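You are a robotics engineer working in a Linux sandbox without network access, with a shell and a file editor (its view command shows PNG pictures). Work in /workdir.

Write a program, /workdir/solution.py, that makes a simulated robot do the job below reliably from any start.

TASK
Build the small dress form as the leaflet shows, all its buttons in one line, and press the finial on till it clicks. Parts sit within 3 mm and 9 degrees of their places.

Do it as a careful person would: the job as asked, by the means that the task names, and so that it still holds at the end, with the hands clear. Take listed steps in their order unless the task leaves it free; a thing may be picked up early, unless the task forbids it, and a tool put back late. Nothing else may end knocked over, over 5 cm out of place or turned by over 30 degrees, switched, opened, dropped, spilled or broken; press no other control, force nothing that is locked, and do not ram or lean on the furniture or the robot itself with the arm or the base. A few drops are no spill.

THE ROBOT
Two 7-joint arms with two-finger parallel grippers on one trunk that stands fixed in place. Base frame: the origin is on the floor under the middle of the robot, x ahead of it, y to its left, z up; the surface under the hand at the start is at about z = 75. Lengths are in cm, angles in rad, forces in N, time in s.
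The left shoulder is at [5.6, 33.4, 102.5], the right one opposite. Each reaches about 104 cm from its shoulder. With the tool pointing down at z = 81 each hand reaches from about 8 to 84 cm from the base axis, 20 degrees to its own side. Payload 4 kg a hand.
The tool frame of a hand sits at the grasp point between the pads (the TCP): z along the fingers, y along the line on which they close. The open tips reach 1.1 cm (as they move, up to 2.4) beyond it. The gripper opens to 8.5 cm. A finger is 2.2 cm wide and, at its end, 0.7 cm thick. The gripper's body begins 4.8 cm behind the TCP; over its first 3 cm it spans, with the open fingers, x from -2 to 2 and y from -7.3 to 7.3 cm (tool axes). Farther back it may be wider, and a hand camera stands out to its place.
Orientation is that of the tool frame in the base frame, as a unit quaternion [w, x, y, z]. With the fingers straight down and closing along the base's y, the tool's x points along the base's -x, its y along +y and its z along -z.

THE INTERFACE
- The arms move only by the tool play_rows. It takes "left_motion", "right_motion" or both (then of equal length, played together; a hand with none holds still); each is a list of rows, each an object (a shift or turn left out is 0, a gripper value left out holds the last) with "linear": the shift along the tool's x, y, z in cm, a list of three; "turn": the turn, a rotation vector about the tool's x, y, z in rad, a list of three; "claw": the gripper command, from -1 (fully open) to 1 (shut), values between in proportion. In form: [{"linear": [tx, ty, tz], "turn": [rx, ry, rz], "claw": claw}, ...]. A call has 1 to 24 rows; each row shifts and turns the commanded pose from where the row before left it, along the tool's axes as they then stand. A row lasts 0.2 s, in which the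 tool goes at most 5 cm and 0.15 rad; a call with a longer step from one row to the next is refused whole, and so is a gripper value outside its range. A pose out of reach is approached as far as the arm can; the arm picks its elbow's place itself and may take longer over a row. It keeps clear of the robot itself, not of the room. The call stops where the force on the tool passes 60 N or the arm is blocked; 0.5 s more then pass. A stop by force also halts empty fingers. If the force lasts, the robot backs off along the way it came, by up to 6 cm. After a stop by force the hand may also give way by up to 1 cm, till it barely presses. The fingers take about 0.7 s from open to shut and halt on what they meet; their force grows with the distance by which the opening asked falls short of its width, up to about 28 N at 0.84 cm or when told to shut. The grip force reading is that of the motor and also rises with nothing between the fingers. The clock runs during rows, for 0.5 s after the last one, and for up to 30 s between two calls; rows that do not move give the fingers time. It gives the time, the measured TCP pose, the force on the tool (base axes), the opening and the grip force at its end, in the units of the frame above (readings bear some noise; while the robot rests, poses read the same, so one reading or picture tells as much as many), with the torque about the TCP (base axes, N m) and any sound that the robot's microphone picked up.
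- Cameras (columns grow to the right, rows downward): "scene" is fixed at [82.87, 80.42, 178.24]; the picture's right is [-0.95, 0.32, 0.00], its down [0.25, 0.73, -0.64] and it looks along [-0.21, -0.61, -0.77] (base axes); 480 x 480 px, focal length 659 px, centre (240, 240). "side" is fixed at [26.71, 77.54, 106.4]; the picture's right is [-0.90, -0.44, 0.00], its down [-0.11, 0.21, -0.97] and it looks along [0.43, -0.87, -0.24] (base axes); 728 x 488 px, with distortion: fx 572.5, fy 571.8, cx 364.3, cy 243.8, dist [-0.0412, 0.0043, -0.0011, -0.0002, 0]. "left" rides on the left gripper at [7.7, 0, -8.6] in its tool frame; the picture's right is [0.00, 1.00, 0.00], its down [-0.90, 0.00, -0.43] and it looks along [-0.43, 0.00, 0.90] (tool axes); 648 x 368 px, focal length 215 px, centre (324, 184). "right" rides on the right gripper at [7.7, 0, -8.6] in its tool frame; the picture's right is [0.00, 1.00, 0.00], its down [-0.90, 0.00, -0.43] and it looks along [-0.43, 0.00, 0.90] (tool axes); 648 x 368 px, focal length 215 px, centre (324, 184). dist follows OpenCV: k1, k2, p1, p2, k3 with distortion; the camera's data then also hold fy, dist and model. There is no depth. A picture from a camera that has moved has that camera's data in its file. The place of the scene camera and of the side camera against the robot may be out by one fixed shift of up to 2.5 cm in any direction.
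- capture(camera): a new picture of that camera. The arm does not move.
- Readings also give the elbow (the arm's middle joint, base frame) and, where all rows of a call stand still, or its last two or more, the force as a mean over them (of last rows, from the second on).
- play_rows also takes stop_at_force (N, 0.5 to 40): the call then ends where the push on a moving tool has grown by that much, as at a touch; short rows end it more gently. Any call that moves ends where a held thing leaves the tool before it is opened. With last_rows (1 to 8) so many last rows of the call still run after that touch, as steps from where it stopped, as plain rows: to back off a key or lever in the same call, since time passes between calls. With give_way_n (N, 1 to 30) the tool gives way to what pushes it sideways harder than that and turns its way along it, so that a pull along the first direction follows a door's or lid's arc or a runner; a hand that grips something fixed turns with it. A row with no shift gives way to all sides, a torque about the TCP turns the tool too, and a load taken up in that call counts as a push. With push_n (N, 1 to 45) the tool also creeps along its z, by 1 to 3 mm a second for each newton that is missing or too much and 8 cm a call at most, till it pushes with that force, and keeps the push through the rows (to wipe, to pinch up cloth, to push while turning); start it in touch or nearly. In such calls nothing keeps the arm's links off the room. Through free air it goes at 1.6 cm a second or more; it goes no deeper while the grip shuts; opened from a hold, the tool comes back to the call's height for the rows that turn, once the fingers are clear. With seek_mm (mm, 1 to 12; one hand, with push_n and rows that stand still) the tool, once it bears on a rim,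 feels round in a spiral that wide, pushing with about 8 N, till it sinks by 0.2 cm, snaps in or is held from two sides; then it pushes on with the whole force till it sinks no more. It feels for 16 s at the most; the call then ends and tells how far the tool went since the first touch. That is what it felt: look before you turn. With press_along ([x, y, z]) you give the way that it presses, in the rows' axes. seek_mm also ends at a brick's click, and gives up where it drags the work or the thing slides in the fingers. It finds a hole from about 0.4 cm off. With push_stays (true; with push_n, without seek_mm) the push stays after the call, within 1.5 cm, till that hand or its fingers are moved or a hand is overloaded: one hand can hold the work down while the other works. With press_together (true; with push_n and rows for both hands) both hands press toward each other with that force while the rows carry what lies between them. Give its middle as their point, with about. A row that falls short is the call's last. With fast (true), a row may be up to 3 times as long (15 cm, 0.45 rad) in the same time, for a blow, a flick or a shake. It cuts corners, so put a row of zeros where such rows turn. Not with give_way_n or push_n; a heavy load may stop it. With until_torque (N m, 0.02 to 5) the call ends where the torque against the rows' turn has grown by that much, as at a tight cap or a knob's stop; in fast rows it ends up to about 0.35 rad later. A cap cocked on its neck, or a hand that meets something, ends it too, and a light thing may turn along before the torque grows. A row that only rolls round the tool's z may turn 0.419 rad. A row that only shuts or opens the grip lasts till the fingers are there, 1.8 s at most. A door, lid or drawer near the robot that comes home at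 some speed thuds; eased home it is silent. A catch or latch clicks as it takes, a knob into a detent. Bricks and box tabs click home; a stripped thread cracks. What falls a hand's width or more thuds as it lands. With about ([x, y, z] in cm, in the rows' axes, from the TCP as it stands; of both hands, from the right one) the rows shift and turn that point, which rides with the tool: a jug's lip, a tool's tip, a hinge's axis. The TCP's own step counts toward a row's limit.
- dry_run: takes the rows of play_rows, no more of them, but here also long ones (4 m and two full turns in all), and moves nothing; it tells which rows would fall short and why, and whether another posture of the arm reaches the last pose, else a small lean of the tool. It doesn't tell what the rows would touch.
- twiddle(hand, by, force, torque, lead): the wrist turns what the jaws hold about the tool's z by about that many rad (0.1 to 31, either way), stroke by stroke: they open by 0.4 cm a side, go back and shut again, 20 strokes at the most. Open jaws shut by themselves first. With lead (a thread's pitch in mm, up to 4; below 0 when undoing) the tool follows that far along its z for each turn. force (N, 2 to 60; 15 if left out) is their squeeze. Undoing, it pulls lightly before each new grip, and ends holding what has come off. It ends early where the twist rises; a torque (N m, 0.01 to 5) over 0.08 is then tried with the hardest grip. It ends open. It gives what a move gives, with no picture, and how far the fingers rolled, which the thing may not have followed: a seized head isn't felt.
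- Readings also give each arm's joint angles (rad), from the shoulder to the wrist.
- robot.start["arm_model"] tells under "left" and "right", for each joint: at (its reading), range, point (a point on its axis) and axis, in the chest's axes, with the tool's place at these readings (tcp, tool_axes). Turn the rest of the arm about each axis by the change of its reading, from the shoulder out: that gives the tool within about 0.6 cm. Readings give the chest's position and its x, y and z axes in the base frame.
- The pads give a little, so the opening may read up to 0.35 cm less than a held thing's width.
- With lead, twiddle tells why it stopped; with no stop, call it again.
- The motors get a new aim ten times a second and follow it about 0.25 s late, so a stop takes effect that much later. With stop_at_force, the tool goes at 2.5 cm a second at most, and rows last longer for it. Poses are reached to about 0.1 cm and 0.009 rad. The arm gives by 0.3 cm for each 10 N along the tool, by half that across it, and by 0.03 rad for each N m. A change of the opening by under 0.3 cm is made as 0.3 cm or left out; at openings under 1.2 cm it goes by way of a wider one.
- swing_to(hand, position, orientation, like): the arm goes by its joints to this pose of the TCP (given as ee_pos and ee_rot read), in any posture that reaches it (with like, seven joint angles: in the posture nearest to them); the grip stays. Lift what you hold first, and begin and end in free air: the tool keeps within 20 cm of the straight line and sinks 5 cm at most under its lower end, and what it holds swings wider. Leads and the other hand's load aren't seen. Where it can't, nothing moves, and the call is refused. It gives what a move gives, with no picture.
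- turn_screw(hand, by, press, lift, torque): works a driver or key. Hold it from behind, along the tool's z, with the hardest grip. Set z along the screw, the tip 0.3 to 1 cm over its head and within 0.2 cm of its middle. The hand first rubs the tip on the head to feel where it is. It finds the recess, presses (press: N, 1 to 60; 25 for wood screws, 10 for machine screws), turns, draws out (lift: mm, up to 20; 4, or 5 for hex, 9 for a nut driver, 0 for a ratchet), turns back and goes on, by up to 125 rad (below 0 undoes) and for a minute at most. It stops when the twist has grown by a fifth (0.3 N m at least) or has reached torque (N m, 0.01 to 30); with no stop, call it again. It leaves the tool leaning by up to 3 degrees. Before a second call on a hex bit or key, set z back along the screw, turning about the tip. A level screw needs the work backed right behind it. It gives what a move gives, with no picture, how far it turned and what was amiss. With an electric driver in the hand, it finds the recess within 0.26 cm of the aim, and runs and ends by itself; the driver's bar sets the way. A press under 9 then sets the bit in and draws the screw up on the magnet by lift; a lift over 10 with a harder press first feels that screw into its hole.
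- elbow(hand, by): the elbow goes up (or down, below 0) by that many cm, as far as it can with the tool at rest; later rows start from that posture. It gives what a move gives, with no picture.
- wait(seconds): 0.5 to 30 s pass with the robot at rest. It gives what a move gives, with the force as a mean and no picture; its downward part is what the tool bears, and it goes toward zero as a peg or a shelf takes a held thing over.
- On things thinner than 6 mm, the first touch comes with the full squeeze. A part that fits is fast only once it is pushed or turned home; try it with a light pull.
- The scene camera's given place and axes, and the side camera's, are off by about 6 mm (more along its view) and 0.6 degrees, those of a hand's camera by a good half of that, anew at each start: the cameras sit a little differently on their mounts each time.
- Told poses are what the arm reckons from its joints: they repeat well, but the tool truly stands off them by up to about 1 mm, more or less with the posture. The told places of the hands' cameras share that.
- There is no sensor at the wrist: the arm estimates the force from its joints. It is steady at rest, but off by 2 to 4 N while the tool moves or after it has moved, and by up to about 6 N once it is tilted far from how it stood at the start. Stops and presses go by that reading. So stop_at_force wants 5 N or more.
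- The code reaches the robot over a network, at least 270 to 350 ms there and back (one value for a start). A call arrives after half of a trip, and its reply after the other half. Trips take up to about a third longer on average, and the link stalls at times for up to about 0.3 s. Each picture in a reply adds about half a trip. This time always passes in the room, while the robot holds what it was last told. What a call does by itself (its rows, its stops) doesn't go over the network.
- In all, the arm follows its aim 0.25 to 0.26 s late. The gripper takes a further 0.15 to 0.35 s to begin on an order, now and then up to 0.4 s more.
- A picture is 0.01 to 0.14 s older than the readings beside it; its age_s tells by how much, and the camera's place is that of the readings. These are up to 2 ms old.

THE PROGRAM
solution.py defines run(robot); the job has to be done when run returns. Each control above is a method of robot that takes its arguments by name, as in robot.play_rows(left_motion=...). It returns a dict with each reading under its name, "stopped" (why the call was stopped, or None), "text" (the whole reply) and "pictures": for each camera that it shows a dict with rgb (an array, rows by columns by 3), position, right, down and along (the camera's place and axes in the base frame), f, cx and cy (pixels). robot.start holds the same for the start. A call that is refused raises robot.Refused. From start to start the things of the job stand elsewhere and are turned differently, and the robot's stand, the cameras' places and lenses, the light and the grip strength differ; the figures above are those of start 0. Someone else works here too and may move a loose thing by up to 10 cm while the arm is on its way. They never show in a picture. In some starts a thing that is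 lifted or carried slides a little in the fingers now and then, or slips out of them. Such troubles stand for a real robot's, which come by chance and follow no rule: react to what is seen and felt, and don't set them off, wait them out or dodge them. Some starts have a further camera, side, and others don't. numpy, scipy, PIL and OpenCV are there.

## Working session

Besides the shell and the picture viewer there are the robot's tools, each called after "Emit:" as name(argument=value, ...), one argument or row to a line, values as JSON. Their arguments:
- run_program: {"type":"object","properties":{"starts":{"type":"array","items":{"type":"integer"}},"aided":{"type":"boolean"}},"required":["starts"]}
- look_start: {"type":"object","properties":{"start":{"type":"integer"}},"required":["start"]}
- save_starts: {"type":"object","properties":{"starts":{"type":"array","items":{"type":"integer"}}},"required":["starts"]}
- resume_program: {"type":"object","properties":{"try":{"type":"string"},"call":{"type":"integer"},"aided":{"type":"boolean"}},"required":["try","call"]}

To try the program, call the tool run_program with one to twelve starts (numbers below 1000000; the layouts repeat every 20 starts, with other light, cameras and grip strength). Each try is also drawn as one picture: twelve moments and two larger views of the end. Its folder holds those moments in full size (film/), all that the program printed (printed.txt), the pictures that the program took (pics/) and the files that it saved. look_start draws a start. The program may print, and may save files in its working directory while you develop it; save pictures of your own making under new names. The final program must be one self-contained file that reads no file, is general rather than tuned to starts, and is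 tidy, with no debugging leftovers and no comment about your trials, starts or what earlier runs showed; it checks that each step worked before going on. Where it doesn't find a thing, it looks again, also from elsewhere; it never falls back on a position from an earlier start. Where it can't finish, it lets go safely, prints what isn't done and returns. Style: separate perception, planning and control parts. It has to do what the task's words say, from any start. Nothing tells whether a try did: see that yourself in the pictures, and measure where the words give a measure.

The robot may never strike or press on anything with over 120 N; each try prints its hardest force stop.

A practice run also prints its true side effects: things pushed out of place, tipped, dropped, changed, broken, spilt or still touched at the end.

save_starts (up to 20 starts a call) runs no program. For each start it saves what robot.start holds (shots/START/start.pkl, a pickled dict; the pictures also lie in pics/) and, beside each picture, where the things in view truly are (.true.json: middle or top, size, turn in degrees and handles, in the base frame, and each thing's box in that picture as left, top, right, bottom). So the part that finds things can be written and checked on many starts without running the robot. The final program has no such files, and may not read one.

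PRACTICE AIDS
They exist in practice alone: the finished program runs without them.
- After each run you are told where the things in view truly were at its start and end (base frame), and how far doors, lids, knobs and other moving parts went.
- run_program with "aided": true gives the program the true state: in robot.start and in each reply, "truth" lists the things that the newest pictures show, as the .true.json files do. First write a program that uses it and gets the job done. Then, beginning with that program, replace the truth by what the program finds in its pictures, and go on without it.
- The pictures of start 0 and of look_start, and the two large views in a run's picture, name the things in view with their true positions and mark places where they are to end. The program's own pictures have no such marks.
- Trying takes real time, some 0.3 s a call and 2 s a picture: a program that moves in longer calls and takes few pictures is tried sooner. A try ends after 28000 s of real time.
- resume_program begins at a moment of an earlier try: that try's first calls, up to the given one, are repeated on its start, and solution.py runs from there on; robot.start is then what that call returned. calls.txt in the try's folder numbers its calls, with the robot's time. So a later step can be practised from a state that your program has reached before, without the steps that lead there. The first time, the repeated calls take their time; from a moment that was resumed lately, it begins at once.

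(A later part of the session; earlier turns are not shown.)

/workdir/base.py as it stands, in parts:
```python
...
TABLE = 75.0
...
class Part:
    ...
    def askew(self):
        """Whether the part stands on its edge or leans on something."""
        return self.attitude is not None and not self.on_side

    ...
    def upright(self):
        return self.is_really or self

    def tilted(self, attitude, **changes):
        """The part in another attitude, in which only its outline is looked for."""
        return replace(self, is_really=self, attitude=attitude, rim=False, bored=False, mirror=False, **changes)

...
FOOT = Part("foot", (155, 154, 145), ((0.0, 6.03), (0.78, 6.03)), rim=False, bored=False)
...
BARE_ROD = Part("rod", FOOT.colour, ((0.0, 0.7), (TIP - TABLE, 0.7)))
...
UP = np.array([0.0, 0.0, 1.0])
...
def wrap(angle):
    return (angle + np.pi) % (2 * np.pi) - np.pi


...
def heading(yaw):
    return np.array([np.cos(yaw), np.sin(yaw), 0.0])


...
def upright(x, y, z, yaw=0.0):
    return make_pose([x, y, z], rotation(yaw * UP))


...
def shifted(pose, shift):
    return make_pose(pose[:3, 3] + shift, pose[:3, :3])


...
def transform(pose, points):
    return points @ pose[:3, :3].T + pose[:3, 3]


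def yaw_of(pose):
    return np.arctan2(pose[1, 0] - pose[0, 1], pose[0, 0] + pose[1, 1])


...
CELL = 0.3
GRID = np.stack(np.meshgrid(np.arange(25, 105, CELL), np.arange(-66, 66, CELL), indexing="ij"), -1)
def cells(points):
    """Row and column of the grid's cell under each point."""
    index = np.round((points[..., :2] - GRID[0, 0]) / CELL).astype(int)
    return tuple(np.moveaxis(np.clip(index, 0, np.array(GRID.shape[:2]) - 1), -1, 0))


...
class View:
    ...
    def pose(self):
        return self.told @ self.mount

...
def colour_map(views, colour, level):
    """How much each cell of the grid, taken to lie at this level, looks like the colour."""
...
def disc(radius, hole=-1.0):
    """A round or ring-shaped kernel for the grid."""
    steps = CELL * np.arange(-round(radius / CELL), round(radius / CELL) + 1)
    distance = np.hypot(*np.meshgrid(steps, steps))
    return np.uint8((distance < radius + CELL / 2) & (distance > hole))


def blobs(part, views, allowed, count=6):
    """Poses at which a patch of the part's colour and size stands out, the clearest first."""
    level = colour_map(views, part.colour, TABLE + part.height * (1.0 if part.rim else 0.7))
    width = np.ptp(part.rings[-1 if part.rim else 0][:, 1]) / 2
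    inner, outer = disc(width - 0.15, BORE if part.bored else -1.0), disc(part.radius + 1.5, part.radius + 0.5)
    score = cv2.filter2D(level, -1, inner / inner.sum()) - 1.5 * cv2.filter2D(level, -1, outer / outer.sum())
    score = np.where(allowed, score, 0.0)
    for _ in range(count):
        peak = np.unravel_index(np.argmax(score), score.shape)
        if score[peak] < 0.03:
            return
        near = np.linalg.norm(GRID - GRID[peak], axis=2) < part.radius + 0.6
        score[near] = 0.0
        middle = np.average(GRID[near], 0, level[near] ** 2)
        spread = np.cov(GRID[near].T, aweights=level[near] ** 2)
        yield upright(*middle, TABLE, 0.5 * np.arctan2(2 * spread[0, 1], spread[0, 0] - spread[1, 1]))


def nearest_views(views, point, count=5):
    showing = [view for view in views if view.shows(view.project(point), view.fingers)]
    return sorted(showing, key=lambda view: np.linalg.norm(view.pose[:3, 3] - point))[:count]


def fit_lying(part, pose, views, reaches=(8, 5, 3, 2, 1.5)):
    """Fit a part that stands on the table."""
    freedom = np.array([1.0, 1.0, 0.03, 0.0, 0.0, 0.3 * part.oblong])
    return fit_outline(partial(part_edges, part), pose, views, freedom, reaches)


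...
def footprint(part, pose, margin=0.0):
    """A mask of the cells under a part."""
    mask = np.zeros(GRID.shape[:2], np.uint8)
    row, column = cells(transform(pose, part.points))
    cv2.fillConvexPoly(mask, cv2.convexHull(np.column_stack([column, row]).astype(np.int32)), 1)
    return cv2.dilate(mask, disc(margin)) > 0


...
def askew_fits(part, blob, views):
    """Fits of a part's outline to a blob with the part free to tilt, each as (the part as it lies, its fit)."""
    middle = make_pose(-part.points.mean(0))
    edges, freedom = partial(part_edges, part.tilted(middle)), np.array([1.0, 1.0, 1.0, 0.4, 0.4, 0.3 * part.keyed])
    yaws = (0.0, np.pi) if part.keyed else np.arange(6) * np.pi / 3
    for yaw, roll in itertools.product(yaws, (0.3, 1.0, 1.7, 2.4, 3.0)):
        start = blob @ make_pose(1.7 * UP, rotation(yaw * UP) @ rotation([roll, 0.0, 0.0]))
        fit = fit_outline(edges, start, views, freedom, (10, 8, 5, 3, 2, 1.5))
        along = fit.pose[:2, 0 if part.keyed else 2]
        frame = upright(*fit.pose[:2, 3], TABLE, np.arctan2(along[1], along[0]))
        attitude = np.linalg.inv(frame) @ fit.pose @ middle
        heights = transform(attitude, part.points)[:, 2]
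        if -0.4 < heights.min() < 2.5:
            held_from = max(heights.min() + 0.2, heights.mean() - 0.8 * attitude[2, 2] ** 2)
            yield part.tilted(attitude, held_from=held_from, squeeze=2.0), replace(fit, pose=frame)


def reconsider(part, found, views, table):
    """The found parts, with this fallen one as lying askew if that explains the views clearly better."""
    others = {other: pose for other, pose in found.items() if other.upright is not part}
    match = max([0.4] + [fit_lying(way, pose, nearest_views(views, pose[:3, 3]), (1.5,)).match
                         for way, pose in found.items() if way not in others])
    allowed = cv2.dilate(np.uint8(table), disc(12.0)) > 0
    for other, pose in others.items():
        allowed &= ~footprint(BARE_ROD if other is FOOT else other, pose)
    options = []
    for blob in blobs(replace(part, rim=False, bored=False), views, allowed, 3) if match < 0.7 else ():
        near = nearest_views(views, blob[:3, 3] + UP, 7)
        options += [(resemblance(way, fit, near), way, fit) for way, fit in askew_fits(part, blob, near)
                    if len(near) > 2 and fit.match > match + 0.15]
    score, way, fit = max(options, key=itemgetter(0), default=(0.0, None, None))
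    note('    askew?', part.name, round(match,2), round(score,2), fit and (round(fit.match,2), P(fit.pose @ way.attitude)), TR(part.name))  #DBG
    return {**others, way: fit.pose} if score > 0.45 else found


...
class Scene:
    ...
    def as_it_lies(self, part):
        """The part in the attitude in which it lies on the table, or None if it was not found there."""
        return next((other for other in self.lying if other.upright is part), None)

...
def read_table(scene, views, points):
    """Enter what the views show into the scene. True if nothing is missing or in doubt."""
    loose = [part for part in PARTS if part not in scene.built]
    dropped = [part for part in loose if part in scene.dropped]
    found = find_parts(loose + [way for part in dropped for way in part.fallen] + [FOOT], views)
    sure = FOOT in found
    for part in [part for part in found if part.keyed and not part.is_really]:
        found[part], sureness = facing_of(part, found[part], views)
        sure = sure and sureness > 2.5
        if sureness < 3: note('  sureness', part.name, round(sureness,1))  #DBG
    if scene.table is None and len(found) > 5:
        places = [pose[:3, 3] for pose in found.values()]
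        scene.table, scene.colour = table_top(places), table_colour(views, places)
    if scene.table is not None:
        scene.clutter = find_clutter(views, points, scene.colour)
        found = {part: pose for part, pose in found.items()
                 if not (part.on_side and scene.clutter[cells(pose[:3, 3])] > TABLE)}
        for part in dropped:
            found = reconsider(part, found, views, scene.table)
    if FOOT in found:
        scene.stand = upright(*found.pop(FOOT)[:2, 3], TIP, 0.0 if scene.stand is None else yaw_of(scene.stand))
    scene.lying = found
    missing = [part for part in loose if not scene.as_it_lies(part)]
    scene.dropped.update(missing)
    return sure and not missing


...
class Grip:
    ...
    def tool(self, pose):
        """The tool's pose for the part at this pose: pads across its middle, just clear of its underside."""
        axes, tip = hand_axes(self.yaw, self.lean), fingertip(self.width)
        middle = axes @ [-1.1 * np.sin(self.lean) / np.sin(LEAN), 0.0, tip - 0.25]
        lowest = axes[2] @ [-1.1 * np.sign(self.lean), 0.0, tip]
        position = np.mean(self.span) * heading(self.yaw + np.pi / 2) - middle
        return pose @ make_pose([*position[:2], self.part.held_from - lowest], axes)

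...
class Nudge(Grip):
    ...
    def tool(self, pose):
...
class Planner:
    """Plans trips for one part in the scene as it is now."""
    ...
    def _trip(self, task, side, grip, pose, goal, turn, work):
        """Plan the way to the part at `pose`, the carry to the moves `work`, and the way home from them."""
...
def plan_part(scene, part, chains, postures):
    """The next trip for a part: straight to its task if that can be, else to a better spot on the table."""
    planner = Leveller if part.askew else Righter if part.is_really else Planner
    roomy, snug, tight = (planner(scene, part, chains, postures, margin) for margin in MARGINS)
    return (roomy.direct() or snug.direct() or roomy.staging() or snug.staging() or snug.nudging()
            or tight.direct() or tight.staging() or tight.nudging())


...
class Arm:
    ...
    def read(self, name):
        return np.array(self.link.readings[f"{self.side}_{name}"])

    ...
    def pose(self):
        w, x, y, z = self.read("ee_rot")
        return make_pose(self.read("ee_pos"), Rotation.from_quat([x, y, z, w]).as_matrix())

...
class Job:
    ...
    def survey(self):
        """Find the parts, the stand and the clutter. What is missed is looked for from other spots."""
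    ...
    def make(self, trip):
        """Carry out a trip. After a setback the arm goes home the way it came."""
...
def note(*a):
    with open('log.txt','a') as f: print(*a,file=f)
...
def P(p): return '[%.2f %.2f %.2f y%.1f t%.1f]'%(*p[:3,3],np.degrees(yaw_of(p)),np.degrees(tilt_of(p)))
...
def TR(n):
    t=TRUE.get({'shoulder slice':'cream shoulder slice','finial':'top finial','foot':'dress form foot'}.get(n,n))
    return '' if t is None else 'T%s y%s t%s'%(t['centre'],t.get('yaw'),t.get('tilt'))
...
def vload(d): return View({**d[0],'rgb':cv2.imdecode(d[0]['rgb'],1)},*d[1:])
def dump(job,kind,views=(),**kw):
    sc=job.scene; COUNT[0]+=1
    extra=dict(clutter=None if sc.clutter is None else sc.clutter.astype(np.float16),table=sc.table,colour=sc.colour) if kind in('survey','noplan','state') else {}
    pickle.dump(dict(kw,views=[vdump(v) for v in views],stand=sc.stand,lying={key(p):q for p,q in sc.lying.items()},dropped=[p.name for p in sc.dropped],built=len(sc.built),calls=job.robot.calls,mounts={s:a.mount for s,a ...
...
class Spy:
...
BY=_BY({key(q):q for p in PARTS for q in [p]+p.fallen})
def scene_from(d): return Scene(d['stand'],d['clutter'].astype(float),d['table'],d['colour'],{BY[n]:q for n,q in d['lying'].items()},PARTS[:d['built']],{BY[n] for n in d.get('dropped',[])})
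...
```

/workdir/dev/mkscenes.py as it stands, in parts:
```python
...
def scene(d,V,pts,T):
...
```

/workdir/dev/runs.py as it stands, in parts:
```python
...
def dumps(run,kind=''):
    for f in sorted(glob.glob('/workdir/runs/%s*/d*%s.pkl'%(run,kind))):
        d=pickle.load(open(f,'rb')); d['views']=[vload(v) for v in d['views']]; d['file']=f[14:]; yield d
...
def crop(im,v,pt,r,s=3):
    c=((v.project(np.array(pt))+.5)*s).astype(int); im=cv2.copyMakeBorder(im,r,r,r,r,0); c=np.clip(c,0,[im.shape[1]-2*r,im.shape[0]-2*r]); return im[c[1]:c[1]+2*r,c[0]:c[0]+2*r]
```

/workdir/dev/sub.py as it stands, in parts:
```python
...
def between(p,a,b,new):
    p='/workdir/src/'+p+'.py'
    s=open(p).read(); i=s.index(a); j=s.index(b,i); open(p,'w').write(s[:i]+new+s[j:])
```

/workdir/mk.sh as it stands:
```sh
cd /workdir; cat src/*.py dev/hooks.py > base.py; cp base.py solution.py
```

```bash
cd /workdir && sh mk.sh && cat > dev/evalaskew.py <<'EOF'
from dev.runs import *
import base
files=sorted(f for r in sys.argv[2:] for f in glob.glob('/workdir/runs/%s*/d*survey.pkl'%r))
k=0
for f in files:
    d=pickle.load(open(f,'rb'))
    if not d.get('dropped') or 'points' not in d or d.get('clutter') is None: continue
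    k+=1
    if k%2!=int(sys.argv[1]): continue
    try: sc=scene_from(d)
    except Exception as e: print(f,'skip',e); continue
    if all(p in sc.built for p in sc.dropped): continue
    out=[]; base.note=lambda *a: out.append(' '.join(map(str,a))) if 'askew' in str(a[0]) else None
    base.TRUE.clear(); base.TRUE.update(d['truth']); V=[vload(v) for v in d['views']][:12]; t0=time.time()
    ok=read_table(sc,V,np.vstack(d['points'][:2]))
    print(f[14:-11],ok,'%.0fs'%(time.time()-t0),[(p.name,'askew' if p.askew else 'side' if p.on_side else 'head') for p in sc.lying if p.is_really],' | '.join(o.strip()[7:] for o in out),flush=True)
EOF
export OMP_NUM_THREADS=1 OPENBLAS_NUM_THREADS=1; (timeout 570 python -m dev.evalaskew 0 02 > /tmp/a.txt 2>&1 & timeout 570 python -m dev.evalaskew 1 02 > /tmp/b.txt 2>&1; wait); sort /tmp/a.txt /tmp/b.txt | cut -c1-230
```

```text
020_start11/d005 True 9s [('turned column', 'side')] turned column 0.62 0.0 None T[56.0, -0.3, 76.7] y-138.0 t90
020_start11/d009 True 8s [('turned column', 'head')] turned column 0.65 0.0 None T[56.6, 0.0, 76.6] y-91.0 t180
020_start11/d013 True 6s [('turned column', 'side')] turned column 0.72 0.0 None T[47.1, -10.6, 76.7] y-156.0 t90
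020_start11/d017 True 5s [] turned column 0.87 0.0 None T[49.0, -10.5, 76.6] y125.0 t0
020_start11/d021 True 6s [('finial', 'side')] turned column 0.84 0.0 None T[49.0, -10.5, 76.6] y125.0 t0 | finial 0.8 0.0 None T[52.1, -16.3, 76.2] y170.0 t90
020_start11/d025 True 6s [] turned column 0.85 0.0 None T[49.0, -10.5, 76.6] y125.0 t0 | finial 0.88 0.0 None T[56.5, -0.1, 76.3] y179.0 t0
020_start11/d029 True 6s [('blue slice', 'head')] turned column 0.83 0.0 None T[49.0, -10.5, 76.6] y125.0 t0 | blue slice 0.86 0.0 None T[54.9, 33.5, 79.3] y-126.0 t115 | finial 0.88 0.0 None T[56.5, -0.1, 76.3] y179.0 t0
020_start11/d033 True 6s [] turned column 0.87 0.0 None T[49.0, -10.5, 76.6] y125.0 t0 | blue slice 0.88 0.0 None T[53.5, 31.1, 75.8] y59.0 t0 | finial 0.87 0.0 None T[56.5, -0.1, 76.3] y179.0 t0
020_start11/d037 True 7s [('neck piece', 'side')] turned column 0.86 0.0 None T[49.0, -10.5, 76.6] y125.0 t0 | blue slice 0.87 0.0 None T[53.5, 31.1, 75.8] y59.0 t0 | neck piece 0.74 0.0 None T[51.2, 13.6, 76.2] y14.0 t96 | finial
020_start11/d041 True 8s [] turned column 0.86 0.0 None T[49.0, -10.5, 76.6] y125.0 t0 | blue slice 0.88 0.0 None T[53.5, 31.1, 75.8] y59.0 t0 | neck piece 0.9 0.0 None T[50.4, 22.5, 75.7] y-23.0 t0 | finial 0.83 0.0 None T[56.5, 
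020_start11/d048 True 7s [('pink slice', 'head')] turned column 0.87 0.0 None T[49.0, -10.5, 76.6] y125.0 t0 | blue slice 0.89 0.0 None T[53.5, 31.1, 75.8] y59.0 t0 | pink slice 0.85 0.0 None T[48.2, -25.7, 78.8] y67.0 t114 | neck
020_start11/d055 True 7s [] turned column 0.85 0.0 None T[49.0, -10.5, 76.6] y125.0 t0 | blue slice 0.88 0.0 None T[53.5, 31.1, 75.8] y59.0 t0 | pink slice 0.79 0.0 None T[56.3, -6.8, 75.8] y111.0 t0 | neck piece 0.87 0.0 None T[5
020_start11/d062 True 8s [('teal slice', 'head')] turned column 0.87 0.0 None T[49.0, -10.5, 76.6] y125.0 t0 | blue slice 0.89 0.0 None T[53.5, 31.1, 75.8] y59.0 t0 | pink slice 0.81 0.0 None T[56.3, -6.8, 75.8] y111.0 t0 | teal s
020_start11/d066 True 8s [] turned column 0.86 0.0 None T[49.0, -10.5, 76.6] y125.0 t0 | blue slice 0.9 0.0 None T[53.5, 31.1, 75.8] y59.0 t0 | pink slice 0.8 0.0 None T[56.3, -6.8, 75.8] y111.0 t0 | teal slice 0.84 0.0 None T[45.
021_start11/d083 True 2s [] finial 0.87 0.0 None T[57.8, -14.3, 76.3] y-179.0 t0
021_start12/d056 True 3s [] teal slice 0.85 0.0 None T[58.6, -39.2, 75.8] y-85.0 t0
021_start13/d012 True 6s [] hip disc 0.65 0.0 None T[51.7, -3.6, 75.4] y-117.0 t0
021_start13/d072 True 4s [] red slice 0.68 0.0 None T[44.6, 24.5, 75.8] y-108.0 t0
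021_start13/d076 False 3s [] red slice 0.64 0.0 None T[45.9, 23.8, 75.8] y-102.0 t0
021_start13/d080 False 3s [] red slice 0.75 0.0 None T[48.2, 23.2, 75.8] y-98.0 t0
021_start13/d084 True 3s [] red slice 0.73 0.0 None T[49.5, 23.4, 75.8] y-89.0 t0
021_start13/d088 False 3s [] red slice 0.76 0.0 None T[45.0, 20.1, 75.8] y-88.0 t0
021_start14/d009 False 8s [] turned column 0.4 0.0 None T[55.1, 7.4, 76.6] y-160.0 t0
021_start14/d032 True 4s [] yellow slice 0.71 0.0 None T[62.5, -28.5, 75.8] y87.0 t0
021_start15/d027 False 4s [] green slice 0.89 0.0 None T[47.3, 10.6, 75.8] y-10.0 t0
024_start13/d055 False 7s [] shoulder slice 0.8 0.0 None T[41.1, 25.4, 76.0] y-83.0 t0 | finial 0.4 0.0 None T[72.0, -37.4, 76.3] y-131.0 t0
025_start16/d001 True 9s [('finial', 'askew')] finial 0.4 0.61 (np.float64(0.68), '[54.14 -26.86 75.22 y165.7 t3.4]') T[54.3, -26.9, 76.3] y-75.0 t0
025_start16/d009 True 12s [] hip disc 0.7 0.0 None T[48.4, -1.7, 75.4] y-89.0 t0 | finial 0.59 0.0 None T[54.3, -26.9, 76.3] y-75.0 t0
025_start16/d053 True 9s [] teal slice 0.65 0.0 None T[71.9, -35.6, 75.8] y60.0 t0 | finial 0.62 0.0 None T[54.3, -26.9, 76.3] y-75.0 t0
025_start16/d057 True 9s [] teal slice 0.66 0.0 None T[72.6, -35.2, 75.8] y73.0 t0 | finial 0.64 0.0 None T[54.3, -26.9, 76.3] y-75.0 t0
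025_start16/d061 True 8s [] teal slice 0.7 0.0 None T[72.5, -35.3, 75.8] y72.0 t0 | finial 0.61 0.0 None T[54.3, -26.9, 76.3] y-75.0 t0
025_start16/d065 True 9s [('finial', 'askew')] teal slice 0.65 0.0 None T[72.1, -35.2, 75.8] y73.0 t0 | finial 0.57 0.65 (np.float64(0.72), '[54.15 -26.82 75.23 y-77.4 t2.8]') T[54.3, -26.9, 76.3] y-75.0 t0
025_start16/d069 True 9s [] teal slice 0.64 0.0 None T[71.7, -35.2, 75.8] y70.0 t0 | finial 0.66 0.0 None T[54.3, -26.9, 76.3] y-75.0 t0
025_start17/d026 False 6s [('yellow slice', 'head')] yellow slice 0.65 0.4 (np.float64(0.84), '[52.62 -29.40 76.13 y-112.9 t16.5]') T[52.6, -29.6, 75.8] y-113.0 t180
025_start17/d030 False 5s [] yellow slice 0.79 0.0 None T[65.6, -21.8, 75.8] y109.0 t0
025_start17/d071 False 6s [] teal slice 0.4 0.0 None T[72.4, 6.8, 91.5] y-75.0 t0
025_start17/d086 False 6s [] neck piece 0.65 0.0 None T[47.8, 23.2, 75.7] y-91.0 t0
025_start19/d014 True 4s [] blue slice 0.85 0.0 None T[60.0, 39.9, 75.8] y-91.0 t0
025_start19/d054 True 3s [] teal slice 0.79 0.0 None T[53.2, -25.7, 75.8] y157.0 t0
025_start19/d058 True 3s [] teal slice 0.82 0.0 None T[52.9, -24.6, 75.8] y163.0 t0
025_start19/d062 True 3s [] teal slice 0.84 0.0 None T[52.8, -25.2, 75.8] y164.0 t0
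025_start19/d066 True 3s [] teal slice 0.82 0.0 None T[53.1, -24.6, 75.8] y162.0 t0
025_start19/d070 True 3s [] teal slice 0.8 0.0 None T[53.3, -23.8, 75.8] y164.0 t0
025_start60/d059 False 3s [] red slice 0.87 0.0 None T[56.9, 33.7, 75.8] y26.0 t0
027_start13/d023 True 5s [] yellow slice 0.74 0.0 None T[41.6, -23.6, 75.8] y113.0 t0
027_start16/d049 True 3s [] teal slice 0.75 0.0 None T[72.6, -36.3, 75.8] y59.0 t0
027_start19/d036 True 3s [] purple slice 0.91 0.0 None T[54.4, 13.9, 75.8] y-66.0 t0
028_start100/d038 False 4s [] pink slice 0.88 0.0 None T[67.7, 26.6, 75.8] y145.0 t0
028_start106/d043 False 4s [] pink slice 0.84 0.0 None T[71.4, 24.2, 75.8] y-88.0 t0
028_start106/d083 False 5s [] shoulder slice 0.4 0.0 None T[86.7, 14.6, 76.6] y89.0 t121
028_start106/d086 False 5s [] shoulder slice 0.4 0.0 None T[86.7, 14.6, 76.6] y89.0 t121
028_start106/d089 False 5s [] shoulder slice 0.4 0.0 None T[86.7, 14.6, 76.6] y89.0 t121
028_start106/d092 False 5s [] shoulder slice 0.4 0.0 None T[86.7, 14.6, 76.6] y89.0 t121
028_start106/d095 False 5s [] shoulder slice 0.4 0.0 None T[86.7, 14.6, 76.6] y89.0 t121
028_start106/d098 False 5s [] shoulder slice 0.4 0.0 None T[86.7, 14.6, 76.6] y89.0 t121
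028_start110/d064 False 4s [] pink slice 0.96 0.0 None T[67.6, 38.1, 75.8] y-113.0 t0
028_start110/d083 False 3s [] orange slice 0.78 0.0 None T[53.3, -8.1, 75.8] y33.0 t0
028_start110/d094 False 3s [] teal slice 0.81 0.0 None T[57.2, 10.1, 75.8] y-147.0 t0
028_start111/d053 True 3s [] teal slice 0.86 0.0 None T[63.4, -35.8, 75.8] y-78.0 t0
028_start111/d074 True 4s [('shoulder slice', 'askew')] shoulder slice 0.4 0.81 (np.float64(0.89), '[65.57 23.17 76.88 y26.4 t105.9]') T[66.0, 22.2, 76.7] y26.0 t106
028_start111/d077 True 4s [('shoulder slice', 'askew')] shoulder slice 0.4 0.8 (np.float64(0.88), '[65.57 23.17 76.88 y25.9 t106.2]') T[66.0, 22.2, 76.7] y26.0 t106
028_start111/d080 True 4s [('shoulder slice', 'askew')] shoulder slice 0.4 0.83 (np.float64(0.91), '[65.58 23.18 76.90 y26.2 t106.3]') T[66.0, 22.2, 76.7] y26.0 t106
028_start111/d083 True 4s [('shoulder slice', 'askew')] shoulder slice 0.4 0.82 (np.float64(0.9), '[65.56 23.17 76.89 y26.4 t106.2]') T[66.0, 22.2, 76.7] y26.0 t106
028_start111/d086 True 4s [('shoulder slice', 'askew')] shoulder slice 0.4 0.81 (np.float64(0.89), '[65.58 23.17 76.88 y26.1 t106.5]') T[66.0, 22.2, 76.7] y26.0 t106
028_start111/d089 True 4s [('shoulder slice', 'askew')] shoulder slice 0.4 0.83 (np.float64(0.9), '[65.57 23.17 76.91 y26.1 t106.4]') T[66.0, 22.2, 76.7] y26.0 t106
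029_start111/d002 True 4s [('shoulder slice', 'askew')] shoulder slice 0.4 0.81 (np.float64(0.9), '[65.57 23.18 76.91 y26.3 t106.1]') T[66.0, 22.2, 76.7] y26.0 t106
029_start111/d006 True 2s [('shoulder slice', 'head')] shoulder slice 0.97 0.0 None T[58.4, -7.1, 76.0] y28.0 t180
029_start111/d013 True 2s [] shoulder slice 0.9 0.0 None T[50.1, -2.2, 76.0] y-113.0 t0
```

```bash
cd /workdir && cat > t.py <<'EOF'
from dev.runs import *
import base; base.note=print
run='028_start106'
d=list(dumps(run,'survey'))[-1]
sc=scene_from(d); V=d['views']; c=np.array([86.7,14.6,76.6])
print(P(sc.stand), ndimage.distance_transform_edt(~sc.table)[cells(c)]*CELL)
for x in np.arange(80,96,1.0): print(x, sc.clutter[cells(np.array([x,14.6,0]))])
near=nearest_views(V,c,10)
ims=[cv2.resize(crop(up(gam(v.rgb[...,::-1]),3),v,c,170),(280,280)) for v in near]
print([round(np.linalg.norm(v.pose[:3,3]-c)) for v in near])
cv2.imwrite('v.png',np.vstack([np.hstack(ims[:5]),np.hstack(ims[5:10])]))
EOF
python t.py; grep -B8 -A3 "left the tool" runs/028_start106/log.txt | tail -14 | cut -c1-180
```

```text
[71.83 -9.70 99.50 y-87.5 t0.0] 5.366563145999495
80.0 75.0
81.0 75.0
82.0 75.0
83.0 75.0
84.0 75.0
85.0 75.0
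86.0 75.0
87.0 75.0
88.0 76.625
89.0 78.1875
90.0 80.3125
91.0 81.875
92.0 83.4375
93.0 85.5625
94.0 87.125
95.0 88.6875
[41, 42, 44, 47, 48, 49, 49, 50, 50, 51]
  grip 3.82 3.64 38.2 [0.7 0.5 0.4]
  down [-0.01  0.02  0.04] [ 0.1 -0.3  2.5] 3.64
  spot shoulder slice moved [0.22 0.  ] score 0.95 1.0 [69.97 12.22 74.99 y-87.7 t0.0] T[70.0, 12.2, 76.0] y-88.0 t0
2063.5 call 909 d 80 shoulder slice mount left lean 1.03 yaw 3.14 to [71.82 -9.42 93.90 y-87.5 t0.0]
  spot shoulder slice moved [0.09 0.  ] score 0.99 1.0 [70.00 12.30 74.99 y-87.8 t0.0] T[70.0, 12.2, 76.0] y-88.0 t0
  grip 3.82 3.64 37.6 [ 0.1  0.  -0.8]
  held <-0.06 -0.02 -0.02 | -0.1 0.4 0.1> (0.96, 0.99) 167 [71.28 0.93 100.40 y-87.3 t0.8] T[71.3, 0.8, 101.4] y-88.0 t0
  stand [71.81 -9.44 99.50 y-87.5 t0.0] 0.83 60 T[71.8, -9.6, 87.2] y-89.0 t0
    ! 2110.2 {'heard': 'thud'} stopped in row 6 (left hand): the held thing left the tool; the commanded pose is now the measured one
    short left 4.0 0.006 [-0.03  1.03 -0.57  0.83  2.57 -1.1  -1.62]
SETBACK 2139.0 the left arm fell short: stopped in row 6 (left hand): the held thing left the tool; the commanded pose is now the measured one
survey 2354.6 missing ['shoulder slice'] fallen []
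rod fits [(0.66, 95), (0.66, 91), (0.64, 86), (0.58, 29), (0.56, 149), (0.56, 116)]
rod [71.82 -9.69 99.55 y91.9 t0.0] 0.65 T[71.8, -9.6, 87.2] y-89.0 t0
```

View /workdir/v.png

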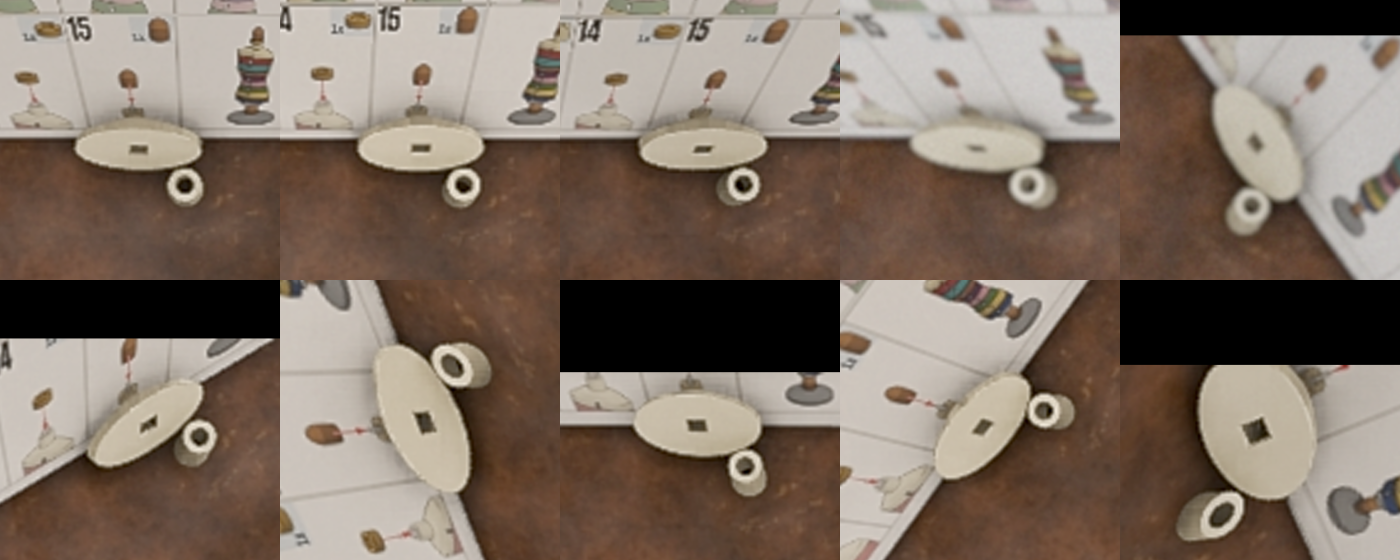

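```bash
cd /workdir && cat > /tmp/e.py <<'EOF'
import sys; sys.path.insert(0,'/workdir')
from dev.sub import *
sub('33_find','''def blobs(part, views, allowed, count=6):
    """Poses at which a patch of the part's colour and size stands out, the clearest first."""
    level = colour_map(views, part.colour, TABLE + part.height * (1.0 if part.rim else 0.7))
''','''def blobs(part, views, allowed, count=6, ground=np.full(GRID.shape[:2], TABLE)):
    """Poses on the ground at which a patch of the part's colour and size stands out, the clearest first."""
    level = colour_map(views, part.colour, ground + part.height * (1.0 if part.rim else 0.7))
''')
sub('33_find','yield upright(*middle, TABLE, 0.5 *','yield upright(*middle, ground[peak], 0.5 *')
between('33_find','        heights = transform(attitude, part.points)[:, 2]\n','    options = []\n','''        ground, heights = blob[2, 3] - TABLE, transform(attitude, part.points)[:, 2]
        if -0.5 < heights.min() - ground < 2.5:
            held_from = max(ground + 0.45, heights.min() + 0.2, heights.mean() - 0.8 * attitude[2, 2] ** 2)
            yield part.tilted(attitude, held_from=held_from, squeeze=2.0), replace(fit, pose=frame)


def reconsider(part, found, views, scene):
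    """The found parts, with this fallen one as lying askew if that explains the views clearly better."""
    others = {other: pose for other, pose in found.items() if other.upright is not part}
    match = max([0.4] + [fit_lying(way, pose, nearest_views(views, pose[:3, 3]), (1.5,)).match
                         for way, pose in found.items() if way not in others])
    allowed = cv2.dilate(np.uint8(scene.table), disc(12.0)) > 0
    for other, pose in others.items():
        allowed &= ~footprint(BARE_ROD if other is FOOT else other, pose)
    ground = np.where(ndimage.morphological_gradient(scene.clutter, 3) == 0, scene.clutter, TABLE)
''')
sub('33_find','views, allowed, 3) if match < 0.7 else ():','views, allowed, 4, ground) if match < 0.7 else ():')
sub('33_find','found = reconsider(part, found, views, scene.table)','found = reconsider(part, found, views, scene)')
sub('10_shapes','"""Whether the part stands on its edge or leans on something."""','"""Whether the part stands on its edge, or leans or lies on something."""')
EOF
python /tmp/e.py && sh mk.sh && cat > dev/x_askew.py <<'EOF'

def run(robot):
    robot = Spy(robot); job = Job(robot); sc = job.scene; job.survey()
    def ctx(): return {s: a.chain for s, a in job.arms.items()}, {s: a.read("joint angles") for s, a in job.arms.items()}
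    def place(part, xy, z, yaws):
        """put the part down at xy, z (ignoring what is there), by a trip to a spot high above"""
        pl = Planner(sc, part, *ctx(), 0.4)
        for (side, grip), yaw in itertools.product(pl.upright_grips, yaws):
            turn = wrap(yaw - yaw_of(pl.pose)); goal = upright(*xy, z, yaw)
            over = shifted(grip.tool(goal), 7 * UP)
            trip = pl._trip("tip", side, grip, pl.pose, goal, turn, [over, shifted(over, -UP), over])
            if trip: job.make(trip); sc.dropped.add(part); return True
    def recover(part):
        job.surveyed = False
        for k in range(9):
            try:
                if not job.surveyed: job.survey()
                now = sc.as_it_lies(part)
                if now is None or not now.is_really: break
                trip = plan_part(sc, now, *ctx())
                if not trip: note('NOPLAN'); dump(job,'noplan'); break
                job.make(trip)
            except Setback as e: note('SETBACK', e); job.surveyed = False
        note('==== end', part.name, now and now.is_really is None, TR(part.name))
    flat = (ndimage.morphological_gradient(sc.clutter, 3) == 0) & (sc.clutter > TABLE)
    inner = ndimage.distance_transform_edt(flat) * CELL > 5.5
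    spots = GRID[inner]; spots = spots[np.argsort(np.linalg.norm(spots - [50, 0], axis=1))]
    for name, how, arg in CASES:
        part = BY[name]; note('==== case', name, how)
        try:
            foot = sc.stand[:3, 3]
            if how == 'book': ok = len(spots) and place(part, spots[0], sc.clutter[cells(spots[0])] + .1, (0, 1.57, 3.14, -1.57))
            if how == 'foot': ok = place(part, (foot + 8.0 * heading(3.14))[:2], TABLE + .9, (0, 3.14))
            if how == 'on':
                q = sc.lying[BY[arg[0]]]; ok = place(part, transform(q, np.array([0, arg[1], 0]))[:2], TABLE + 1.7, [yaw_of(q) + arg[2], yaw_of(q) + arg[2] + 3.14])
            if ok: recover(part)
            else: note('cannot place')
        except Setback as e: note('SETBACK', e)
CASES = [('pink slice', 'book', 0), ('neck piece', 'book', 0), ('green slice', 'foot', 0), ('purple slice', 'on', ('yellow slice', 3.6, 1.57)), ('shoulder slice', 'on', ('blue slice', 1.0, 1.0))]
EOF
cat base.py dev/x_askew.py > solution.py
```

```text
(no output)
```

Emit:
run_program(
  starts=[11,6],
  aided=true,
)

```text
start 11: the program ran to its end; ended at 3679 s after 1696 calls; force stops 0; side effects: none; picture: runs/031_start11/film.png
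truly, at the start (base frame, cm): dress form foot middle [67.6, 10.2, 87.2], turned 175.0 degrees; turned column middle [45.9, -10.4, 76.6], turned -159.0 degrees; hip disc middle [46.1, 8.7, 75.4], turned 82.0 degrees; blue slice middle [55.3, 32.1, 75.8], turned 55.0 degrees; yellow slice middle [43.0, -39.6, 75.8], turned -41.0 degrees; green slice middle [43.6, 18.5, 75.8], turned -169.0 degrees; pink slice middle [65.3, 24.6, 75.8], turned 175.0 degrees; purple slice middle [48.4, -2.5, 75.8], turned -44.0 degrees; orange slice middle [68.0, -3.8, 75.8], turned 89.0 degrees; teal slice middle [64.1, -35.6, 75.8], turned -78.0 degrees; red slice middle [43.0, 31.8, 75.8], turned 78.0 degrees; cream shoulder slice middle [56.7, 20.4, 76.0], turned -81.0 degrees; neck piece middle [73.5, 36.1, 75.7], turned -115.0 degrees; neck ring middle [56.2, 5.6, 75.4], turned -44.0 degrees; top finial middle [57.8, -14.4, 76.3], turned -178.0 degrees
truly, at the end (base frame, cm): dress form foot middle [67.6, 10.2, 87.2], turned 175.0 degrees; turned column middle [45.9, -10.4, 76.6], turned -159.0 degrees; hip disc middle [46.1, 8.7, 75.4], turned 82.0 degrees; blue slice middle [55.3, 32.1, 75.8], turned 55.0 degrees; yellow slice middle [43.0, -39.7, 75.8], turned -41.0 degrees; green slice middle [47.4, -21.3, 75.8], turned 76.0 degrees; pink slice middle [71.2, 20.0, 75.8], turned 176.0 degrees; purple slice middle [54.7, -2.7, 75.8], turned 46.0 degrees; orange slice middle [68.0, -3.8, 75.8], turned 89.0 degrees; teal slice middle [64.1, -35.6, 75.8], turned -78.0 degrees; red slice middle [43.0, 31.8, 75.8], turned 78.0 degrees; cream shoulder slice middle [54.6, 32.5, 77.6], turned -67.0 degrees; neck piece middle [73.5, 36.1, 75.7], turned -115.0 degrees; neck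 ring middle [56.2, 5.6, 75.4], turned -44.0 degrees; top finial middle [57.8, -14.4, 76.3], turned -178.0 degrees; book middle [72.4, -50.1, 78.9], turned -88.0 degrees

start 6: the program ran to its end; ended at 3763 s after 1613 calls; force stops 0; side effects: none; picture: runs/031_start6/film.png
truly, at the start (base frame, cm): dress form foot middle [71.8, -9.6, 87.2], turned -89.0 degrees; turned column middle [60.8, -4.9, 76.6], turned -19.0 degrees; hip disc middle [69.1, 2.3, 75.4], turned 61.0 degrees; blue slice middle [65.8, 28.5, 75.8], turned -89.0 degrees; yellow slice middle [75.5, -38.6, 75.8], turned -6.0 degrees; green slice middle [57.2, 9.2, 75.8], turned -85.0 degrees; pink slice middle [75.8, 28.3, 75.8], turned 50.0 degrees; purple slice middle [65.4, -34.6, 75.8], turned 69.0 degrees; orange slice middle [80.9, 4.1, 75.8], turned -158.0 degrees; teal slice middle [64.2, -23.3, 75.8], turned 43.0 degrees; red slice middle [54.3, 24.1, 75.8], turned 174.0 degrees; cream shoulder slice middle [70.4, 12.7, 76.0], turned 124.0 degrees; neck piece middle [83.6, 11.3, 75.7], turned 93.0 degrees; neck ring middle [54.0, -30.4, 75.4], turned -35.0 degrees; top finial middle [54.1, -38.6, 76.3], turned 73.0 degrees
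truly, at the end (base frame, cm): dress form foot middle [71.8, -9.6, 87.2], turned -89.0 degrees; turned column middle [60.8, -4.9, 76.6], turned -19.0 degrees; hip disc middle [69.1, 2.3, 75.4], turned 61.0 degrees; blue slice middle [65.8, 28.4, 75.8], turned -89.0 degrees; yellow slice middle [75.5, -38.6, 75.8], turned -6.0 degrees; green slice middle [63.7, -9.6, 76.5], turned 180.0 degrees; pink slice middle [75.8, 28.3, 75.8], turned 50.0 degrees; purple slice middle [61.5, -39.5, 75.8], turned 69.0 degrees; orange slice middle [80.9, 4.1, 75.8], turned -158.0 degrees; teal slice middle [64.2, -23.3, 75.8], turned 43.0 degrees; red slice middle [54.3, 24.1, 75.8], turned 174.0 degrees; cream shoulder slice middle [67.1, 28.4, 77.6], turned 149.0 degrees; neck piece middle [76.2, -24.3, 80.9], turned 87.0 degrees; neck ring middle [54.0, -30.4, 75.4], turned -35.0 degrees; top finial middle [54.1, -38.6, 76.3], turned 73.0 degrees
```

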